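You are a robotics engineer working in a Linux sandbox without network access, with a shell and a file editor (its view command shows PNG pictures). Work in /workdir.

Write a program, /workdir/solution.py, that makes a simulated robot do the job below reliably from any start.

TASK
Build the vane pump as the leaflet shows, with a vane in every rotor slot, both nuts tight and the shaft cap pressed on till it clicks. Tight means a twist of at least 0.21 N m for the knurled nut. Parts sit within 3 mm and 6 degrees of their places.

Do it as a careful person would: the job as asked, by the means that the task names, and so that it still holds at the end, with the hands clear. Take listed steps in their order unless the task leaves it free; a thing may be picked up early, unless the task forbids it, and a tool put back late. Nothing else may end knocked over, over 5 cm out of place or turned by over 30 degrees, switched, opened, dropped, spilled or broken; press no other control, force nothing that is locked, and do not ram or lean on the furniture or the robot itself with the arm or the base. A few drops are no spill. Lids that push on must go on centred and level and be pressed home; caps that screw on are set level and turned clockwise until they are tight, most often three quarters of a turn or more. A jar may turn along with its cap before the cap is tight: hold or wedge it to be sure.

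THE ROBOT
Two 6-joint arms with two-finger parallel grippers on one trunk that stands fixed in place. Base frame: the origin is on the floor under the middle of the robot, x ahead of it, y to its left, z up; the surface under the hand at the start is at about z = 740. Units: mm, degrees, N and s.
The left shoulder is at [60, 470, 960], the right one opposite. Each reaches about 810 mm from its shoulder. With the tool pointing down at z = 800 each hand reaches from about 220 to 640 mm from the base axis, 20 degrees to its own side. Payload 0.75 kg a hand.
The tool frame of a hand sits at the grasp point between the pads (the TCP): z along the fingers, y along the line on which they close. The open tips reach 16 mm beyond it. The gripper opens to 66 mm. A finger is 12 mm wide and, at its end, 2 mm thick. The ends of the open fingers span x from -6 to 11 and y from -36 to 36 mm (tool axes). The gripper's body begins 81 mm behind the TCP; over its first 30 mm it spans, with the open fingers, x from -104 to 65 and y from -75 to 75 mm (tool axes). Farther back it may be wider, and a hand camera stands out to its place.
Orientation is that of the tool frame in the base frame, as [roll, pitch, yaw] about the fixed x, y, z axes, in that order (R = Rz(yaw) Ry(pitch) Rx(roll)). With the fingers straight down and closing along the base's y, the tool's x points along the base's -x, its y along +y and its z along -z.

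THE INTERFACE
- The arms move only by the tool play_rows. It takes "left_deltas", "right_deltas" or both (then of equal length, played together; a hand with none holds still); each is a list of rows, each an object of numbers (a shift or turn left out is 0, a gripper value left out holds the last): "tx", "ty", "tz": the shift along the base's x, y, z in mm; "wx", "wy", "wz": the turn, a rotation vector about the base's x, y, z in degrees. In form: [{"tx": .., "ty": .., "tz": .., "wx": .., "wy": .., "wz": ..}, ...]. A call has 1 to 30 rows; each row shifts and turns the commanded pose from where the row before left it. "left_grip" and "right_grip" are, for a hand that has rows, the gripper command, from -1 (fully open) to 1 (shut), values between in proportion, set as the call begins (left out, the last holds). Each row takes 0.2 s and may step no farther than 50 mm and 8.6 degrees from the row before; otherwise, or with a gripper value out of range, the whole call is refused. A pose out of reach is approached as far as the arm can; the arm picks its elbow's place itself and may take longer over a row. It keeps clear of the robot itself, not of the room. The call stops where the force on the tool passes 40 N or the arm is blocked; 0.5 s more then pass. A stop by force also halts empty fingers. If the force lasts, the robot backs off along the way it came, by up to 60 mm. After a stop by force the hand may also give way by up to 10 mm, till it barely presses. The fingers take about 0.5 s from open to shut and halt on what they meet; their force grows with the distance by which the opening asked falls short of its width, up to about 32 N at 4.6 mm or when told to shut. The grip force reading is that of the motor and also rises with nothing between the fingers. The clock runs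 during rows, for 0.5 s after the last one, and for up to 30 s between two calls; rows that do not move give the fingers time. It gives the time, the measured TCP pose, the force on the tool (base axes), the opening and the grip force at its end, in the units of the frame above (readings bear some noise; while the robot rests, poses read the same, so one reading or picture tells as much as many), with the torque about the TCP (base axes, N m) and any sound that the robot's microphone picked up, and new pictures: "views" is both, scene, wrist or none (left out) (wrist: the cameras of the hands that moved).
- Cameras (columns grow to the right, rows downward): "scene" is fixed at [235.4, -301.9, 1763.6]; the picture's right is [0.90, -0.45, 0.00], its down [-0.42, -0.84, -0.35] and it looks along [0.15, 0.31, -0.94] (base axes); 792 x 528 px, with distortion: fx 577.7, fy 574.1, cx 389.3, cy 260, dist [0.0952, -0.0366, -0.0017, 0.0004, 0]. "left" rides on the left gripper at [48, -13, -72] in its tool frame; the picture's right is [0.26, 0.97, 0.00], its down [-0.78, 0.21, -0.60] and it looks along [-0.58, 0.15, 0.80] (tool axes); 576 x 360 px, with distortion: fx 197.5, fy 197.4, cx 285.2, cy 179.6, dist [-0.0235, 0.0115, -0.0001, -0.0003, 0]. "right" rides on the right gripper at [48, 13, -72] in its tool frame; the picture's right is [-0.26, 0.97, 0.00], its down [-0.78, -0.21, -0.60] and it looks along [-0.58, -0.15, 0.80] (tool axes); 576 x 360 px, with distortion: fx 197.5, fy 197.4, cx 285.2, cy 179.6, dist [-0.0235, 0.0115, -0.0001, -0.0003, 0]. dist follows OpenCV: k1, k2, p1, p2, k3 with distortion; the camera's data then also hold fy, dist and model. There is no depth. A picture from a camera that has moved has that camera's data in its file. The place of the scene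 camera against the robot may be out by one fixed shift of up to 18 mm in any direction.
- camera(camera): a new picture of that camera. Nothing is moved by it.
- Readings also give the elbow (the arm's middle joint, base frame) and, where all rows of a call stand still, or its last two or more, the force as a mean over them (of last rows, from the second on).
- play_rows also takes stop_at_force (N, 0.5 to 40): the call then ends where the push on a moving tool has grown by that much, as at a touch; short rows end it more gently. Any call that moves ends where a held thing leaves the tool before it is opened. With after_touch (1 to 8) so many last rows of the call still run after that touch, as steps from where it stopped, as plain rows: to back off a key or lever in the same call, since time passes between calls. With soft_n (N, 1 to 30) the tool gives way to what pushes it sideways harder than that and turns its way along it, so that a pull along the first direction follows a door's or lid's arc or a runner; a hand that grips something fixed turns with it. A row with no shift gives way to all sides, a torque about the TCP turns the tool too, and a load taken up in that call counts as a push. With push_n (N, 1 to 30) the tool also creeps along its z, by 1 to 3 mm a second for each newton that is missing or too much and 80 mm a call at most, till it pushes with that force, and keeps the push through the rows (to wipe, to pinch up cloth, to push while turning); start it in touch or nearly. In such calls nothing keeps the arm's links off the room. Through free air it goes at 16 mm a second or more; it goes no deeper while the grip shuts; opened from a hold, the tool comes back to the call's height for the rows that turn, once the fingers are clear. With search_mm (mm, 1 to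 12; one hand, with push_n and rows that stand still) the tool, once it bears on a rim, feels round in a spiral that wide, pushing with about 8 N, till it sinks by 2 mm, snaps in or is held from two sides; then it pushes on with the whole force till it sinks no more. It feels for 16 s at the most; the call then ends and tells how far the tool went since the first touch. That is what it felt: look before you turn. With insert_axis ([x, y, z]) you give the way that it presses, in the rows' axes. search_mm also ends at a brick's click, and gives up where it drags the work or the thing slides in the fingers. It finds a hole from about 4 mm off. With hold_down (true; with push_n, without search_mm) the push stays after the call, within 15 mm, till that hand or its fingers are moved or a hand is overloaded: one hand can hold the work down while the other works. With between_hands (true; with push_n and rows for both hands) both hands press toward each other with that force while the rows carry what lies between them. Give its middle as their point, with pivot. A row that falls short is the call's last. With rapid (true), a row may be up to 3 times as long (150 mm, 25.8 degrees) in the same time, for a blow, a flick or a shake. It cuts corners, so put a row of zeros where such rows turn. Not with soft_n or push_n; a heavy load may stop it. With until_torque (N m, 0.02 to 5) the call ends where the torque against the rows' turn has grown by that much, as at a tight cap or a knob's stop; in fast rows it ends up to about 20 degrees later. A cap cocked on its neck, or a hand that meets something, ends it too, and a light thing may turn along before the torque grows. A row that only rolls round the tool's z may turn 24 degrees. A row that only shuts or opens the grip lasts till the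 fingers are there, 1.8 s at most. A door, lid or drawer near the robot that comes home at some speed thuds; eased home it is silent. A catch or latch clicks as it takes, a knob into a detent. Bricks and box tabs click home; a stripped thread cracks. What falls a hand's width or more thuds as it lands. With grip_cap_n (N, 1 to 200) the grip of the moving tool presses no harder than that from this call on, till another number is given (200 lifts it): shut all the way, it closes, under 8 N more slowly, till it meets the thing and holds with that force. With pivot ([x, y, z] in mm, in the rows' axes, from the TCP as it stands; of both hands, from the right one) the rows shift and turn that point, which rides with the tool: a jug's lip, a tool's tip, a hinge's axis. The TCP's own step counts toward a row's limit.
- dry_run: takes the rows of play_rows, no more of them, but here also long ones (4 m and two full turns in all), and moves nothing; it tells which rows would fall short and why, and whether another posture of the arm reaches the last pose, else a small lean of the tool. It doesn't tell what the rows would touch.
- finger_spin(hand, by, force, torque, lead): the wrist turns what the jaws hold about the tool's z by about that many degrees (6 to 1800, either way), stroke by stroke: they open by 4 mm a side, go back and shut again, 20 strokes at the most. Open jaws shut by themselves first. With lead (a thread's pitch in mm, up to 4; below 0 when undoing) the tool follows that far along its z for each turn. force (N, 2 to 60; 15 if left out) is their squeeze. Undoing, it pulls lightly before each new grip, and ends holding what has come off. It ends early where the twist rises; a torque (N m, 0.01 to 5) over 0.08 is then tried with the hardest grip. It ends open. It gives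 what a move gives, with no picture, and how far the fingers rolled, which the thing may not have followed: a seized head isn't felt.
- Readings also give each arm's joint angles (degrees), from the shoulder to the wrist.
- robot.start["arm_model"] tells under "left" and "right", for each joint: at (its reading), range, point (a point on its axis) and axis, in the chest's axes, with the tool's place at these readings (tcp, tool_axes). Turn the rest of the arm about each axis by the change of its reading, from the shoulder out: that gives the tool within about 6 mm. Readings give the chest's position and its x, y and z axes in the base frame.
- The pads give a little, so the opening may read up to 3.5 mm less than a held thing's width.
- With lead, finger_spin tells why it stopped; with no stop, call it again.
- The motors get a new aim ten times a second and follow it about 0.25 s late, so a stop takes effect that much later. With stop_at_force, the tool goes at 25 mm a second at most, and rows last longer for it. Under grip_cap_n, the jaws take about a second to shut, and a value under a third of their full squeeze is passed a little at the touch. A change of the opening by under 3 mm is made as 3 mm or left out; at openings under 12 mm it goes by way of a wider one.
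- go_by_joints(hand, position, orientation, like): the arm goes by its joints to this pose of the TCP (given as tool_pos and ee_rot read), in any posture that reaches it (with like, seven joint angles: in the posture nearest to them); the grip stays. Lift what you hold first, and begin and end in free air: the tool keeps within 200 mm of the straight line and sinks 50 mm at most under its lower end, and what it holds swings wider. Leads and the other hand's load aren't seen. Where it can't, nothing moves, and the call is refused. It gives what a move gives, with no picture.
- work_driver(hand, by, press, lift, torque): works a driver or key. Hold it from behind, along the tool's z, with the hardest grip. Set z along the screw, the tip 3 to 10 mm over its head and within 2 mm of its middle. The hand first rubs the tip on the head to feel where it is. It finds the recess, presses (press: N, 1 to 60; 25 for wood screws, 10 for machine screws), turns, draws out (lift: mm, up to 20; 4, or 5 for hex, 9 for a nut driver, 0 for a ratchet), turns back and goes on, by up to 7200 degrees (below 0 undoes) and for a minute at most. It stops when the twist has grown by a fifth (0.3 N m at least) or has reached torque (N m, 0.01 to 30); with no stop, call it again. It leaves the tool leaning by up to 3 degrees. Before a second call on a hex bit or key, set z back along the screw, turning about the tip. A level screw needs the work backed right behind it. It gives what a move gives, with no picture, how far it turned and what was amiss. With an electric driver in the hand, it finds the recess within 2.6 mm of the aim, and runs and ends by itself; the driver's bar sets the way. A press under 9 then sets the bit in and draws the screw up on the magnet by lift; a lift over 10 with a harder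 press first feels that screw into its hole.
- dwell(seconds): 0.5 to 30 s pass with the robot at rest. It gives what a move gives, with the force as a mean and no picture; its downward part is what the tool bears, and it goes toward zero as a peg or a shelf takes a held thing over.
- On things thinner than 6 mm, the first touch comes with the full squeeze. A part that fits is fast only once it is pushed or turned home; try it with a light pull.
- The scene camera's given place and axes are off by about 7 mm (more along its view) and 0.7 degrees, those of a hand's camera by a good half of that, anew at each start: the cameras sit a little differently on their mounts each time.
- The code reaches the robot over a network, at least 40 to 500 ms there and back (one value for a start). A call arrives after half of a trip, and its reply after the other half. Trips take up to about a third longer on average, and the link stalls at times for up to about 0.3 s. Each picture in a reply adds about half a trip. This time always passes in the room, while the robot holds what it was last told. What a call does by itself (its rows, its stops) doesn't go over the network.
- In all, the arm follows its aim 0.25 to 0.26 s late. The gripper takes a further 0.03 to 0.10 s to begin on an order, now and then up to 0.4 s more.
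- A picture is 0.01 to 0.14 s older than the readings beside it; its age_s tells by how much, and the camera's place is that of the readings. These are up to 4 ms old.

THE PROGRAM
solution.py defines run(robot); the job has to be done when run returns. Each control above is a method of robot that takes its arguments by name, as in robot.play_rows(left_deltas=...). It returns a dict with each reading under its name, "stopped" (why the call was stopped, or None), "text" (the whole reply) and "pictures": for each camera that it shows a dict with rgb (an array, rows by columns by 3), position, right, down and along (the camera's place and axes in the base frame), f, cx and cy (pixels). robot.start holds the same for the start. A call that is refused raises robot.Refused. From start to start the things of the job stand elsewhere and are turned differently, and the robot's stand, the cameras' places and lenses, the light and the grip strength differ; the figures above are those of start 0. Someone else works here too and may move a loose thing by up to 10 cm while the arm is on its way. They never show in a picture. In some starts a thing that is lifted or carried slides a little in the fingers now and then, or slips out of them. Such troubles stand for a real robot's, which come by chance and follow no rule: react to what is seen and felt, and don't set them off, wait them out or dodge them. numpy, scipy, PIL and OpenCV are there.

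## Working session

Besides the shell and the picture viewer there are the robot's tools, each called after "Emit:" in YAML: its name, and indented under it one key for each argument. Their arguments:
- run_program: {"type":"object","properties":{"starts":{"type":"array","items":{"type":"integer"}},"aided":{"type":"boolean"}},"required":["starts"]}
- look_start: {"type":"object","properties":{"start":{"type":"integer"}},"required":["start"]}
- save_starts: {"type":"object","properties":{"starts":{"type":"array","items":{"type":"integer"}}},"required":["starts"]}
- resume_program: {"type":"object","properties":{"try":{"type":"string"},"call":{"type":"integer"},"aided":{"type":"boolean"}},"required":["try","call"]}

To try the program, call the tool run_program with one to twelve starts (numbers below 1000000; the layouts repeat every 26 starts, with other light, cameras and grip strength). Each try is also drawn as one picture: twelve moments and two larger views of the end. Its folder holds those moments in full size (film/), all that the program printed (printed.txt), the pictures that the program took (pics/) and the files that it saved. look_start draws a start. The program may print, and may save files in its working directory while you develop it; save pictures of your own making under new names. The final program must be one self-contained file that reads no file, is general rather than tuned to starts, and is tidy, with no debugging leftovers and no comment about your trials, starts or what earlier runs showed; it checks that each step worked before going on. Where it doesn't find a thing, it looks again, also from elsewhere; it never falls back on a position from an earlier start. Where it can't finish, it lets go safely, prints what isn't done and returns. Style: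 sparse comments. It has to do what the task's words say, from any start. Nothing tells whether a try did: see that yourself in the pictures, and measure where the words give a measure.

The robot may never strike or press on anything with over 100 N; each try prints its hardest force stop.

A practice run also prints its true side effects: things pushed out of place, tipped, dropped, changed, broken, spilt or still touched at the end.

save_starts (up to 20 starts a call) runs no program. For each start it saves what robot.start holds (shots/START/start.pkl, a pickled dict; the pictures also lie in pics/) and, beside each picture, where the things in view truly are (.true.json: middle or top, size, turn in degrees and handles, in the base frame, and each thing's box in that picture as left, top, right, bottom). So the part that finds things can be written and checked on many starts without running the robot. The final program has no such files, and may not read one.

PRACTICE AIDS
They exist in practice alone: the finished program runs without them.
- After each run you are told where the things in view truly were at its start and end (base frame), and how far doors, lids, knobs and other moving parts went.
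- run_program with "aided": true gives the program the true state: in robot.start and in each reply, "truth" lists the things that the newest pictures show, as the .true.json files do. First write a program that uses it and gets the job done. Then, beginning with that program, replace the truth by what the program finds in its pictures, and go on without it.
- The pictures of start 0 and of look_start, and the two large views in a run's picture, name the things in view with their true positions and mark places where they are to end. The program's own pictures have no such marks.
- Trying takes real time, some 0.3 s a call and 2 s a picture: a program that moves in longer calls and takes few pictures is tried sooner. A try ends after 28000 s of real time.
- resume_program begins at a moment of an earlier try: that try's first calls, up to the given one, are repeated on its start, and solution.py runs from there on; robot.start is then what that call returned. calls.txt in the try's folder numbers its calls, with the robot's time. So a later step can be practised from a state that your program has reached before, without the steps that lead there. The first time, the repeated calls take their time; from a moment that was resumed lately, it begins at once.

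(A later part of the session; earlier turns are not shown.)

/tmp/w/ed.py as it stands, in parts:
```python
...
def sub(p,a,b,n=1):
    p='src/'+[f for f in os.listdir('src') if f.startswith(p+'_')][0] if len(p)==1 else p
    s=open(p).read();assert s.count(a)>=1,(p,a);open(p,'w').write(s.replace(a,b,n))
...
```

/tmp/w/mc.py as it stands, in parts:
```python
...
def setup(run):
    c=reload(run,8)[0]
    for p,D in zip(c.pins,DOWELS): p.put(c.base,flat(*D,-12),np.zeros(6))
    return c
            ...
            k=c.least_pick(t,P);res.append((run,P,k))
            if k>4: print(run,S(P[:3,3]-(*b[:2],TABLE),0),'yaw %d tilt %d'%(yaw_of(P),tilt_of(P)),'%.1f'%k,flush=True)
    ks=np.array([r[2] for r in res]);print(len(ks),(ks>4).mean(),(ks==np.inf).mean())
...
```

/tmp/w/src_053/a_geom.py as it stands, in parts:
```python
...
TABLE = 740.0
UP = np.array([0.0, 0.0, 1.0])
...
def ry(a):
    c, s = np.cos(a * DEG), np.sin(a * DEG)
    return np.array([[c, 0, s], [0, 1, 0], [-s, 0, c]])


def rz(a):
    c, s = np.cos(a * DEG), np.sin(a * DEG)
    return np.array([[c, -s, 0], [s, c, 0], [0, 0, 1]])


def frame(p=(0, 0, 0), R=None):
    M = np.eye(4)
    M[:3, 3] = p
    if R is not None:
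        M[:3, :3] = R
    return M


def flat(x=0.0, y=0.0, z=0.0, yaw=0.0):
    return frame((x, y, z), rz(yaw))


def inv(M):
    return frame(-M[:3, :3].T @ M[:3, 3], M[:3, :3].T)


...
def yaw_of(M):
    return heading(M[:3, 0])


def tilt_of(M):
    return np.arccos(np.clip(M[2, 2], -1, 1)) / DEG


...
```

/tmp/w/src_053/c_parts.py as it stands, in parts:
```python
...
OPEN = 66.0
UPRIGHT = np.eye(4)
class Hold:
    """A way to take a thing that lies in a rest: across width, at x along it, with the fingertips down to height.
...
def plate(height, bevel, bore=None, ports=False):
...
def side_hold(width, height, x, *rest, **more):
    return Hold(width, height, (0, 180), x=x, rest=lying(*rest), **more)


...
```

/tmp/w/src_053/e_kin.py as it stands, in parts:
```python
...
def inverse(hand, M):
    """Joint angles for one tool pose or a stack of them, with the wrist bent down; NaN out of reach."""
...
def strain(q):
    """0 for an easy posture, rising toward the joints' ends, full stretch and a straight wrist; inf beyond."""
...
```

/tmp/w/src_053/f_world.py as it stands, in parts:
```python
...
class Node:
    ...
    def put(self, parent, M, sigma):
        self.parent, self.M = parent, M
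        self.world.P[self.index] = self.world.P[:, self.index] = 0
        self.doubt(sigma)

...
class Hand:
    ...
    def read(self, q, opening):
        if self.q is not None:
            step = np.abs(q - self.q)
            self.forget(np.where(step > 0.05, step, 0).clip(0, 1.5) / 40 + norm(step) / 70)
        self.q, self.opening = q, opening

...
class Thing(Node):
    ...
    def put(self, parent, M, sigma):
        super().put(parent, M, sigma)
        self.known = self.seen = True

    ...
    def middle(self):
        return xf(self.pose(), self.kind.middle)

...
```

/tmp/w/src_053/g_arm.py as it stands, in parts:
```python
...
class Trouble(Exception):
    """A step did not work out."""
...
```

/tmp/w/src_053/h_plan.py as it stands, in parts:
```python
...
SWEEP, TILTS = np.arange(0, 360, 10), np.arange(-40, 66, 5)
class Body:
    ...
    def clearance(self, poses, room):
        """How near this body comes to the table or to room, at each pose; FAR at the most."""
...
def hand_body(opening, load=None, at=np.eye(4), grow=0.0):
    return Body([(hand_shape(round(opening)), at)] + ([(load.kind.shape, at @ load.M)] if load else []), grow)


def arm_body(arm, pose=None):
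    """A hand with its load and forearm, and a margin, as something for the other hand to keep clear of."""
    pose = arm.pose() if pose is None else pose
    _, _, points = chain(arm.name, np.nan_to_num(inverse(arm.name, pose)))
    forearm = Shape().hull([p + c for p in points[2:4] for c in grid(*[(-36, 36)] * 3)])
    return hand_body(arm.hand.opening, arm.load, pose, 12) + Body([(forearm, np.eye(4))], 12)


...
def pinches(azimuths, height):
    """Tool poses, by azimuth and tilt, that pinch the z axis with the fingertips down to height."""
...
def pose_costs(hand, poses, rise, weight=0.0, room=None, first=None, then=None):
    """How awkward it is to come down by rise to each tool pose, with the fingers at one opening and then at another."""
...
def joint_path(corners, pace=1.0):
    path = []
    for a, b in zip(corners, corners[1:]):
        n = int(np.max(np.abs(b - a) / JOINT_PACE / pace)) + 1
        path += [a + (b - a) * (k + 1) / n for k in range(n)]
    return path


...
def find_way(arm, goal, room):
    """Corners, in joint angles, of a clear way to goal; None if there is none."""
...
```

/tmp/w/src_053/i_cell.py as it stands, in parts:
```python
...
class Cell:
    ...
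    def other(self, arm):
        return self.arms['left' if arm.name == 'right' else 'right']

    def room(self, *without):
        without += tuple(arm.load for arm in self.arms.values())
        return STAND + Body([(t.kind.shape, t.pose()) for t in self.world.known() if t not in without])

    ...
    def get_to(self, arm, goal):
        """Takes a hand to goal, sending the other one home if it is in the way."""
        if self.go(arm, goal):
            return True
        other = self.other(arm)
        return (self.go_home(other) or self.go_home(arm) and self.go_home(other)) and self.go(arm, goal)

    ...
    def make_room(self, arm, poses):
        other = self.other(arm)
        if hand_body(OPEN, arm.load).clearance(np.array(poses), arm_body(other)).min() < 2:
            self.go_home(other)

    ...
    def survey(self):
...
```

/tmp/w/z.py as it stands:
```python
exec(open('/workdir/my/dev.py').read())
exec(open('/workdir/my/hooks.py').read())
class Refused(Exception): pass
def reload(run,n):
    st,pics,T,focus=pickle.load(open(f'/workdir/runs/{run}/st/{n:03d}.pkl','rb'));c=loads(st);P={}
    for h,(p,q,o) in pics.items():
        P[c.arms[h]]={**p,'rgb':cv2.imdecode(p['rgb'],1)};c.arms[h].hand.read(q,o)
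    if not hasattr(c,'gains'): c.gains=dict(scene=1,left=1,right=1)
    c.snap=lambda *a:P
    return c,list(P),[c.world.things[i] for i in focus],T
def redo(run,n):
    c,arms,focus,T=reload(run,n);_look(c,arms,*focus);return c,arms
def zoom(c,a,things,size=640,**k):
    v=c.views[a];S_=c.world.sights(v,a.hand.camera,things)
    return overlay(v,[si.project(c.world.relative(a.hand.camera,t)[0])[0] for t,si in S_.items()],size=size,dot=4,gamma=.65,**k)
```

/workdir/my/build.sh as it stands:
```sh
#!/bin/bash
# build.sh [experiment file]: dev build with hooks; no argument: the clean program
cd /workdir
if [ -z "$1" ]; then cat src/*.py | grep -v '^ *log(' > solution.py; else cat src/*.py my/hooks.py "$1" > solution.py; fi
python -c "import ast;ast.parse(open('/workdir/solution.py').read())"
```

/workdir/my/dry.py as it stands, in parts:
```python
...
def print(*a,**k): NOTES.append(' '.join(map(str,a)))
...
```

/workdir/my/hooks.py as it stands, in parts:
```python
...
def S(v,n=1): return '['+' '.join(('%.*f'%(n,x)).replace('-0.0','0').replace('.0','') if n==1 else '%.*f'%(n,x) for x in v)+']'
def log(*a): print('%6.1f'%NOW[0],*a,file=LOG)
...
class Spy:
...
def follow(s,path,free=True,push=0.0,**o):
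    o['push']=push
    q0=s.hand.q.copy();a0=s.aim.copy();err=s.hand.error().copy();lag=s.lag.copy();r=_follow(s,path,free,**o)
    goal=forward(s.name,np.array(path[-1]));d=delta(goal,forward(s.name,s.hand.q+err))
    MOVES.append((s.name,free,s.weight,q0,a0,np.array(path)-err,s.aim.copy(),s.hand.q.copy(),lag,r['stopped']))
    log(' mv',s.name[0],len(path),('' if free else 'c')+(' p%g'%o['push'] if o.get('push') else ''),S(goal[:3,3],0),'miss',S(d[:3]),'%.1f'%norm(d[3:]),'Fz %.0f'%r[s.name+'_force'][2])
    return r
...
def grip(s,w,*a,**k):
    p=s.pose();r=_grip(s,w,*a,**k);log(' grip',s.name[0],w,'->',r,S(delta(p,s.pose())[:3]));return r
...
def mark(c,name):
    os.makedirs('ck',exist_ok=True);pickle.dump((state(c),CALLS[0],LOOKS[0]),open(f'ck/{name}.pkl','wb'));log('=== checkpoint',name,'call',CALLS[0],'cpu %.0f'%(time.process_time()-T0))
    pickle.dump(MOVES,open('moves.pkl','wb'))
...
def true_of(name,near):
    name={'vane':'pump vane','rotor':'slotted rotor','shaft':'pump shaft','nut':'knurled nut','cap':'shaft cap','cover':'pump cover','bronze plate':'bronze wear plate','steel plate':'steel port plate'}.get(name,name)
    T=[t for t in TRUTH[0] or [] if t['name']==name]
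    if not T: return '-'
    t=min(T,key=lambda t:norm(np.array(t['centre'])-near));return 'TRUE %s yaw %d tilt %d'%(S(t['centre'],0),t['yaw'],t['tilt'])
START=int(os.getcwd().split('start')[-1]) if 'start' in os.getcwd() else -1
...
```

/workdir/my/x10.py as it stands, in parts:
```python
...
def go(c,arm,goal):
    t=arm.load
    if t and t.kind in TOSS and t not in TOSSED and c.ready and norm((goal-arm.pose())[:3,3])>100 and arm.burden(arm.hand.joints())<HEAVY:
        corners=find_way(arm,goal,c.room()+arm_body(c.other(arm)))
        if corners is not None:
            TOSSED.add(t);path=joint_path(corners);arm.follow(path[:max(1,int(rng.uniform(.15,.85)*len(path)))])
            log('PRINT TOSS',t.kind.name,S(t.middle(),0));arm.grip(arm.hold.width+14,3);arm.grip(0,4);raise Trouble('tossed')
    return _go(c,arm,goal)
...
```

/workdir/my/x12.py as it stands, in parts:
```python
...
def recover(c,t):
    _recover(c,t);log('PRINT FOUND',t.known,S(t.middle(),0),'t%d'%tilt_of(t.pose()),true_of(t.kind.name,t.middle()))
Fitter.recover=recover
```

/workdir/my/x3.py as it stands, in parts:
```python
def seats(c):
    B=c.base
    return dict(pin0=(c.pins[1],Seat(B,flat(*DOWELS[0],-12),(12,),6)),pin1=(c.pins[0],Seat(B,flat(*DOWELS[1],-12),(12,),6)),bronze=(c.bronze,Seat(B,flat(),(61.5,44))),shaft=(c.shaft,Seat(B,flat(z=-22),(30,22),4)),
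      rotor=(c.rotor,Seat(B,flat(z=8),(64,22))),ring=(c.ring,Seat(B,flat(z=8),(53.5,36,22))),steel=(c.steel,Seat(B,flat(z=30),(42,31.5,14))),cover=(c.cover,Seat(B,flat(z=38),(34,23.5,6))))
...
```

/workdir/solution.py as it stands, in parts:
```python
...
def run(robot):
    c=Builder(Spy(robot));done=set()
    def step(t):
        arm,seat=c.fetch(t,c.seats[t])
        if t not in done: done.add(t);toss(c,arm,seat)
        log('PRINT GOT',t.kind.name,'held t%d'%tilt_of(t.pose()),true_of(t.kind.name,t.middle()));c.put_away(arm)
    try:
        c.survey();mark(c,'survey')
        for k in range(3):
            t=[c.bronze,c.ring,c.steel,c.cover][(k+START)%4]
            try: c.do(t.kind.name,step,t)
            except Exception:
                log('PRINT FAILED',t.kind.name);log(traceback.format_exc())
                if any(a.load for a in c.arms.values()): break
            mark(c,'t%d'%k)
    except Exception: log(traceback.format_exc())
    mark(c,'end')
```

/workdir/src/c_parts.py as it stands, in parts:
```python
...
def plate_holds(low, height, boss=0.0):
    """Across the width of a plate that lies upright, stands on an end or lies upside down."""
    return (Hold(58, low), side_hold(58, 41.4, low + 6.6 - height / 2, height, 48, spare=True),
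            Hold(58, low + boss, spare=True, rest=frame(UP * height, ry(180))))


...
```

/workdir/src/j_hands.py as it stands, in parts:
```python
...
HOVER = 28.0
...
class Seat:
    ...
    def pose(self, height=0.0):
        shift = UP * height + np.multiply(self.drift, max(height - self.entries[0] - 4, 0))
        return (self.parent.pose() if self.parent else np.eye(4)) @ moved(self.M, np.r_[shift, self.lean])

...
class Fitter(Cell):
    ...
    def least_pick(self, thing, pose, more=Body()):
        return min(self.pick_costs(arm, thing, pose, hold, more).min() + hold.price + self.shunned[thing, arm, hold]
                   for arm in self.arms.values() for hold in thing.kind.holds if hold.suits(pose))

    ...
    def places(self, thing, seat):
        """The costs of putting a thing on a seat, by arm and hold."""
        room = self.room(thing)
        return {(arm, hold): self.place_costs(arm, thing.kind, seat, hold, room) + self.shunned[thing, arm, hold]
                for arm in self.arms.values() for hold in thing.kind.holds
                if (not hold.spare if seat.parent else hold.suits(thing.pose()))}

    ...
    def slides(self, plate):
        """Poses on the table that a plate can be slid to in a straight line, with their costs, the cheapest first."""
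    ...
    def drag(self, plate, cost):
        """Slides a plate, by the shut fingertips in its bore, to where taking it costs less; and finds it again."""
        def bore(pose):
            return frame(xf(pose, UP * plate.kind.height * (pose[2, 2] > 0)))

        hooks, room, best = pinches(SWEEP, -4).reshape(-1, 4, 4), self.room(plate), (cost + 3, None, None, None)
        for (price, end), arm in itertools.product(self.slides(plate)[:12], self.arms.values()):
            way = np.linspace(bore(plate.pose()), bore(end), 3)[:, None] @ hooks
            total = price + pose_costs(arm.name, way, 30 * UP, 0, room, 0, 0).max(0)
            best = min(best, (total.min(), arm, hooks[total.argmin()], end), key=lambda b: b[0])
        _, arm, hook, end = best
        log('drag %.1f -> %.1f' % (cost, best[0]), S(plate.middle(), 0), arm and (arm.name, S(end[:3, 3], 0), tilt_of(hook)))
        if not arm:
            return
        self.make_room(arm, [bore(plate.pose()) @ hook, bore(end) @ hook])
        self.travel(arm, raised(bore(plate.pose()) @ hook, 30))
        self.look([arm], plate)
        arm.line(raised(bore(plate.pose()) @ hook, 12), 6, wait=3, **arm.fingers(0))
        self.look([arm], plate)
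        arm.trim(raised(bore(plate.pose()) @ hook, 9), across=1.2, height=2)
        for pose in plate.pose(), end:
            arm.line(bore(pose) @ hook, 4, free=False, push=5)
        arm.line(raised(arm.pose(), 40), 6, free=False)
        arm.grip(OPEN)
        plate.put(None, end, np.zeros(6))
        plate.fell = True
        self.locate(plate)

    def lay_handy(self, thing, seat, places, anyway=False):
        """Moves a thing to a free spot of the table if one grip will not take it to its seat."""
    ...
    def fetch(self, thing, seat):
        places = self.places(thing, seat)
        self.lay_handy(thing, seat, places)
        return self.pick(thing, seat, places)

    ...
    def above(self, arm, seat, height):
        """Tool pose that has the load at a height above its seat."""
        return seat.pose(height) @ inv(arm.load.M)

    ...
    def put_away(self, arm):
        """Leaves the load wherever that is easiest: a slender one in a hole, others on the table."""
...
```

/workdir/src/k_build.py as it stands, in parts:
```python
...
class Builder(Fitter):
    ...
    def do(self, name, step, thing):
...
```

```bash
cd /workdir; export OMP_NUM_THREADS=1; cat /tmp/w/ed.py; cat > /tmp/w/e1.py <<'E'
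exec(open('/tmp/w/ed.py').read())
sub('c','''    """Across the width of a plate that lies upright, stands on an end or lies upside down."""
    return (Hold(58, low), side_hold(58, 41.4, low + 6.6 - height / 2, height, 48, spare=True),
            Hold(58, low + boss, spare=True, rest=frame(UP * height, ry(180))))
''','''    """Across the width of a plate that lies upright, stands on an end or lies upside down; last, off its middle."""
    faces = ((low, UPRIGHT), (low + boss, frame(UP * height, ry(180))))
    return (Hold(58, low), side_hold(58, 41.4, low + 6.6 - height / 2, height, 48, spare=True),
            Hold(58, low + boss, spare=True, rest=faces[1][1]),
            *(Hold(58, z, (0, 180), x=22, price=1.8, spare=True, rest=rest) for z, rest in faces))
''')
sub('j','''        hooks, room, best = pinches(SWEEP, -4).reshape(-1, 4, 4), self.room(plate), (cost + 3, None, None, None)
        for (price, end), arm in itertools.product(self.slides(plate)[:12], self.arms.values()):
            way = np.linspace(bore(plate.pose()), bore(end), 3)[:, None] @ hooks
            total = price + pose_costs(arm.name, way, 30 * UP, 0, room, 0, 0).max(0)
            best = min(best, (total.min(), arm, hooks[total.argmin()], end), key=lambda b: b[0])
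''','''        hooks, room, best = pinches(SWEEP, -4).reshape(-1, 4, 4), self.room(plate), (cost - 1, None, None, None)
        for (price, end), arm in itertools.product(self.slides(plate), self.arms.values()):
            if price < best[0]:
                way = np.linspace(bore(plate.pose()), bore(end), 3)[:, None] @ hooks
                total = price + pose_costs(arm.name, way, 30 * UP, 0, room, 0, 0).max(0) + np.abs(hooks[:, 2, 0])
                best = min(best, (total.min(), arm, hooks[total.argmin()], end), key=lambda b: b[0])
''')
E
python /tmp/w/e1.py; cat > /tmp/w/mc_b.py <<'E'
exec(open('/tmp/w/mc.py').read())
res=[r for k in (1,2) for r in pickle.load(open('/tmp/w/mc%d.pkl'%k,'rb')) if r[2]>4]
c=setup('046_start227');b=c.base.middle()
res+=[('x',frame((b[0]+dx,b[1]+59,761),rz(-63)@ry(17))@frame(-4*UP),0) for dx in (90,84)]
for run,P,k in res[int(sys.argv[1])::2]:
    c=setup(run if run!='x' else '046_start227');t=c.bronze;b=c.base.middle();t.put(None,P,np.zeros(6));t.fell=True
    if run=='x': c.ring.put(None,flat(b[0]+86,b[1]+114,TABLE,151),np.zeros(6))
    c.make_room=lambda *a:1/0
    out=[(0,0,0)];log=lambda *a:out.append(a);k=c.least_pick(t,P);t0=time.time()
    try: k>4 and c.drag(t,k)
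    except ZeroDivisionError: pass
    print(run,S(P[:3,3],0),S(P[:3,3]-(*b[:2],TABLE),0),'yaw %d tilt %d'%(yaw_of(P),tilt_of(P)),'%.1f'%k,out[-1][0],out[-1][2],'%.0fs'%(time.time()-t0),flush=True)
E
python /tmp/w/mc_b.py 0 > /tmp/w/o0 2>&1 & python /tmp/w/mc_b.py 1 > /tmp/w/o1 2>&1; wait; cat /tmp/w/o0 /tmp/w/o1
```

```text
import os;os.chdir('/workdir')
def sub(p,a,b,n=1):
    p='src/'+[f for f in os.listdir('src') if f.startswith(p+'_')][0] if len(p)==1 else p
    s=open(p).read();assert s.count(a)>=1,(p,a);open(p,'w').write(s.replace(a,b,n))
def between(p,a,b,new):
    p='src/'+[f for f in os.listdir('src') if f.startswith(p+'_')][0] if len(p)==1 else p
    s=open(p).read();i=s.index(a);j=s.index(b,i) if b else len(s);open(p,'w').write(s[:i]+new+s[j:])
046_start222 [641 63 740] [113 61 0] yaw 7 tilt 0 inf drag inf -> 2.7 ('left', '[629 132 740]', np.float64(140.0)) 1s
046_start223 [515 133 753] [40 139 13] yaw 109 tilt 14 2.4 0 0 0s
046_start225 [426 122 749] [-102 124 9] yaw 161 tilt 12 2.3 0 0 0s
046_start227 [598 -34 740] [114 23 0] yaw 168 tilt 0 inf drag inf -> inf None 0s
046_start228 [589 -147 740] [108 -46 0] yaw 89 tilt 0 4.3 drag 4.3 -> 3.3 None 1s
046_start229 [657 -16 740] [138 43 0] yaw 107 tilt 0 inf drag inf -> inf None 1s
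046_start230 [574 128 740] [95 36 0] yaw 98 tilt 0 inf drag inf -> 1.2 ('left', '[594 163 740]', np.float64(165.0)) 2s
046_start231 [579 98 747] [95 95 7] yaw 51 tilt 9 inf drag inf -> inf None 1s
046_start233 [562 -52 750] [78 -1 10] yaw 147 tilt 12 inf drag inf -> 5.1 ('right', '[627 -165 740]', np.float64(160.00000000000003)) 4s
x [574 3 757] [89 60 17] yaw -63 tilt 17 2.3 0 0 0s
046_start223 [451 -106 761] [-24 -100 21] yaw 168 tilt 11 3.2 0 0 0s
046_start225 [602 36 751] [75 38 11] yaw 126 tilt 14 inf drag inf -> 2.7 ('left', '[626 164 740]', np.float64(130.0)) 3s
046_start226 [482 -170 765] [2 -118 25] yaw 131 tilt 0 2.5 0 0 0s
046_start227 [566 40 757] [81 97 17] yaw 77 tilt 6 5.9 drag 5.9 -> 1.8 ('left', '[489 104 740]', np.float64(150.0)) 2s
046_start229 [511 27 772] [-8 86 32] yaw 27 tilt 14 inf drag inf -> 1.5 ('left', '[389 -19 740]', np.float64(155.0)) 6s
046_start230 [388 42 749] [-91 -51 9] yaw 9 tilt 10 2.0 0 0 0s
046_start230 [558 250 758] [78 158 18] yaw 99 tilt 0 inf drag inf -> 1.2 ('left', '[398 250 740]', np.float64(180.0)) 10s
046_start232 [542 46 754] [62 50 14] yaw 137 tilt 17 inf drag inf -> 1.6 ('left', '[578 107 740]', np.float64(150.0)) 5s
046_start233 [585 71 740] [102 122 0] yaw 72 tilt 0 inf drag inf -> inf None 1s
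x [568 3 757] [83 60 17] yaw -63 tilt 17 2.4 0 0 0s
```

```bash
cd /workdir; cat my/hooks.py | head -70; cat > my/x15.py <<'E'
rng=np.random.default_rng(START+1000)
_recover=Fitter.recover
def recover(c,t):
    _recover(c,t);log('PRINT FOUND',t.known,S(t.middle(),0),'t%d'%tilt_of(t.pose()),true_of(t.kind.name,t.middle()))
Fitter.recover=recover
_drag=Fitter.drag
def drag(c,t,cost):
    a=t.middle();_drag(c,t,cost);log('PRINT DRAGGED',t.kind.name,S(a,0),S(t.middle(),0),'%.1f -> %.1f'%(cost,c.least_pick(t,t.pose())),true_of(t.kind.name,t.middle()))
Fitter.drag=drag
_pick=Fitter.pick
def pick(c,t,*a):
    arm,seat=_pick(c,t,*a);log('PRINT PICKED',t.kind.name,'x',arm.hold.x,'t%d'%tilt_of(t.pose()),true_of(t.kind.name,t.middle()));return arm,seat
Fitter.pick=pick
def toss(c,arm,seat,behind):
    t=arm.load;goal=c.above(arm,seat,seat.entries[0]+HOVER);b=c.base.middle()
    if behind:
        for _ in range(60):
            p=np.r_[b[:2]+(rng.uniform(55,100),rng.uniform(-20,120)),rng.uniform(800,850)]
            pose=flat(*p,yaw_of(seat.pose())+rng.uniform(-40,40))@inv(t.M)
            if strain(inverse(arm.name,pose))<2 and hand_body(OPEN,t).clearance(pose[None],c.room())[0]>8 and c.get_to(arm,pose): break
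    else:
        c.make_room(arm,[goal])
        corners=find_way(arm,goal,c.room()+arm_body(c.other(arm)))
        if corners is not None:
            path=joint_path(corners);arm.follow(path[:max(1,int(rng.uniform(.3,.95)*len(path)))])
    log('PRINT TOSS',t.kind.name,S(t.middle(),0));arm.grip(arm.hold.width+14,3);arm.grip(0,4);raise Trouble('tossed')
def run(robot):
    c=Builder(Spy(robot));done=set();forced=set()
    def step(t):
        if t in done and t not in forced and k:
            forced.add(t)
            if k==1 and abs(t.pose()[2,2])>.6: c.drag(t,np.inf)
            if k==2:
                extra={(t,a,h):3 for a in c.arms.values() for h in t.kind.holds if h.x!=22}
                c.shunned.update(extra)
                try: c.lay_handy(t,c.seats[t],{(a,h):p-3 for (a,h),p in c.places(t,c.seats[t]).items()},True)
                finally: c.shunned.subtract(extra)
        arm,seat=c.fetch(t,c.seats[t])
        if t not in done: done.add(t);toss(c,arm,seat,k==0)
        log('PRINT GOT',t.kind.name,'held t%d'%tilt_of(t.pose()),true_of(t.kind.name,t.middle()));c.put_away(arm)
    try:
        c.survey();mark(c,'survey')
        for k in range(3):
            t=[c.bronze,c.ring,c.steel,c.cover][(k+START)%4]
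            try: c.do(t.kind.name,step,t)
            except Exception:
                log('PRINT FAILED',t.kind.name);log(traceback.format_exc())
                if any(a.load for a in c.arms.values()): break
            mark(c,'t%d'%k)
    except Exception: log(traceback.format_exc())
    mark(c,'end')
E
my/build.sh my/x15.py
```

```text
# dev instrumentation, appended after the sources
exec(open('/workdir/my/tools.py').read())
import traceback,copy
LOG=open('log.txt','w',buffering=1)
def S(v,n=1): return '['+' '.join(('%.*f'%(n,x)).replace('-0.0','0').replace('.0','') if n==1 else '%.*f'%(n,x) for x in v)+']'
def log(*a): print('%6.1f'%NOW[0],*a,file=LOG)
NOW=[0.];CALLS=[0];LOOKS=[0];TRUTH=[None];MOVES=[];T0=time.process_time()
class Spy:
    def __init__(s,robot): s._r=robot;s.start=robot.start;s.Refused=robot.Refused
    def __getattr__(s,name):
        f=getattr(s._r,name)
        def call(**k):
            r=f(**k);CALLS[0]+=1;NOW[0]=r.get('time',NOW[0])
            if r.get('truth'): TRUTH[0]=r['truth']
            if r.get('stopped'): log('STOPPED',name,r['stopped'])
            for l in r.get('text','').split('\n'):
                if l.strip() and not l.startswith(('time:','left_','right_','chest ','truth','picture')) and 'allow a turn' not in l: log('TEXT',l[:260])
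            return r
        return call
_follow=Arm.follow
def follow(s,path,free=True,push=0.0,**o):
    o['push']=push
    q0=s.hand.q.copy();a0=s.aim.copy();err=s.hand.error().copy();lag=s.lag.copy();r=_follow(s,path,free,**o)
    goal=forward(s.name,np.array(path[-1]));d=delta(goal,forward(s.name,s.hand.q+err))
    MOVES.append((s.name,free,s.weight,q0,a0,np.array(path)-err,s.aim.copy(),s.hand.q.copy(),lag,r['stopped']))
    log(' mv',s.name[0],len(path),('' if free else 'c')+(' p%g'%o['push'] if o.get('push') else ''),S(goal[:3,3],0),'miss',S(d[:3]),'%.1f'%norm(d[3:]),'Fz %.0f'%r[s.name+'_force'][2])
    return r
Arm.follow=follow
_grip=Arm.grip
def grip(s,w,*a,**k):
    p=s.pose();r=_grip(s,w,*a,**k);log(' grip',s.name[0],w,'->',r,S(delta(p,s.pose())[:3]));return r
Arm.grip=grip
_snap=Cell.snap
def snap(c,*arms):
    r=_snap(c,*arms);c._pics=r;return r
Cell.snap=snap
def nm(t): return t.kind.name.split()[-1 if t.kind in (PIN,BASE,RING) else 0][:6]
def draw(c,arm,name,text=''):
    v=c.views[arm];w=c.world;cam=arm.hand.camera
    S=w.sights(v,cam,[t for t in w.known() if t is not c.leaflet])
    im=overlay(v,[si.project(w.relative(cam,t)[0])[0] for t,si in S.items()],size=1152,centre=v.size/2,half=288,dot=3,gamma=.75)[216:936]
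    cv2.putText(im,name+' '+text,(4,20),0,.7,(0,0,0),4);cv2.putText(im,name+' '+text,(4,20),0,.7,(255,255,255),1)
    os.makedirs('ov',exist_ok=True);cv2.imwrite(f'ov/{name}.jpg',im[:,:,::-1],[1,88])
def state(c):
    r,v,p=c.robot,c.views,getattr(c,'_pics',None);c.robot,c.views,c._pics=None,{},None
    try: return dumps(c)
    finally: c.robot,c.views,c._pics=r,v,p
import io
class _P(pickle.Pickler):
    def persistent_id(s,o):
        if isinstance(o,Kind): return 'K'+o.name
        if isinstance(o,Hold): return [('H',k.name,k.holds.index(o)) for k in globals().values() if isinstance(k,Kind) and o in k.holds][0]
        if isinstance(o,type) and o.__name__ in globals() and globals()[o.__name__] is o and o.__name__ not in ('Rotation',): return 'C'+o.__name__
    def reducer_override(s,o):
        if type(o).__name__ in globals() and globals()[type(o).__name__] is type(o) and not isinstance(o,(type,Kind)) and hasattr(o,'__dict__'): return (object.__new__,(type(o),),o.__dict__)
        return NotImplemented
class _U(pickle.Unpickler):
    def persistent_load(s,i):
        if i[0]=='H': return s.persistent_load('K'+i[1]).holds[i[2]]
        return globals()[i[1:]] if i[0]=='C' else [k for k in globals().values() if isinstance(k,Kind) and k.name==i[1:]][0]
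def dumps(o):
    f=io.BytesIO();_P(f).dump(o);return f.getvalue()
def loads(b): return _U(io.BytesIO(b)).load()
_fit=Cell.fit_view
def fit_view(c,arm,*a,**k):
    if not getattr(c,'_fresh',0): return _fit(c,arm,*a,**k)
    p=arm.pose();r=_fit(c,arm,*a,**k)
    c._note.append(f'{arm.name[0]}{S(delta(p,arm.pose())[:3])}');return r
Cell.fit_view=fit_view
_look=Cell.look
```

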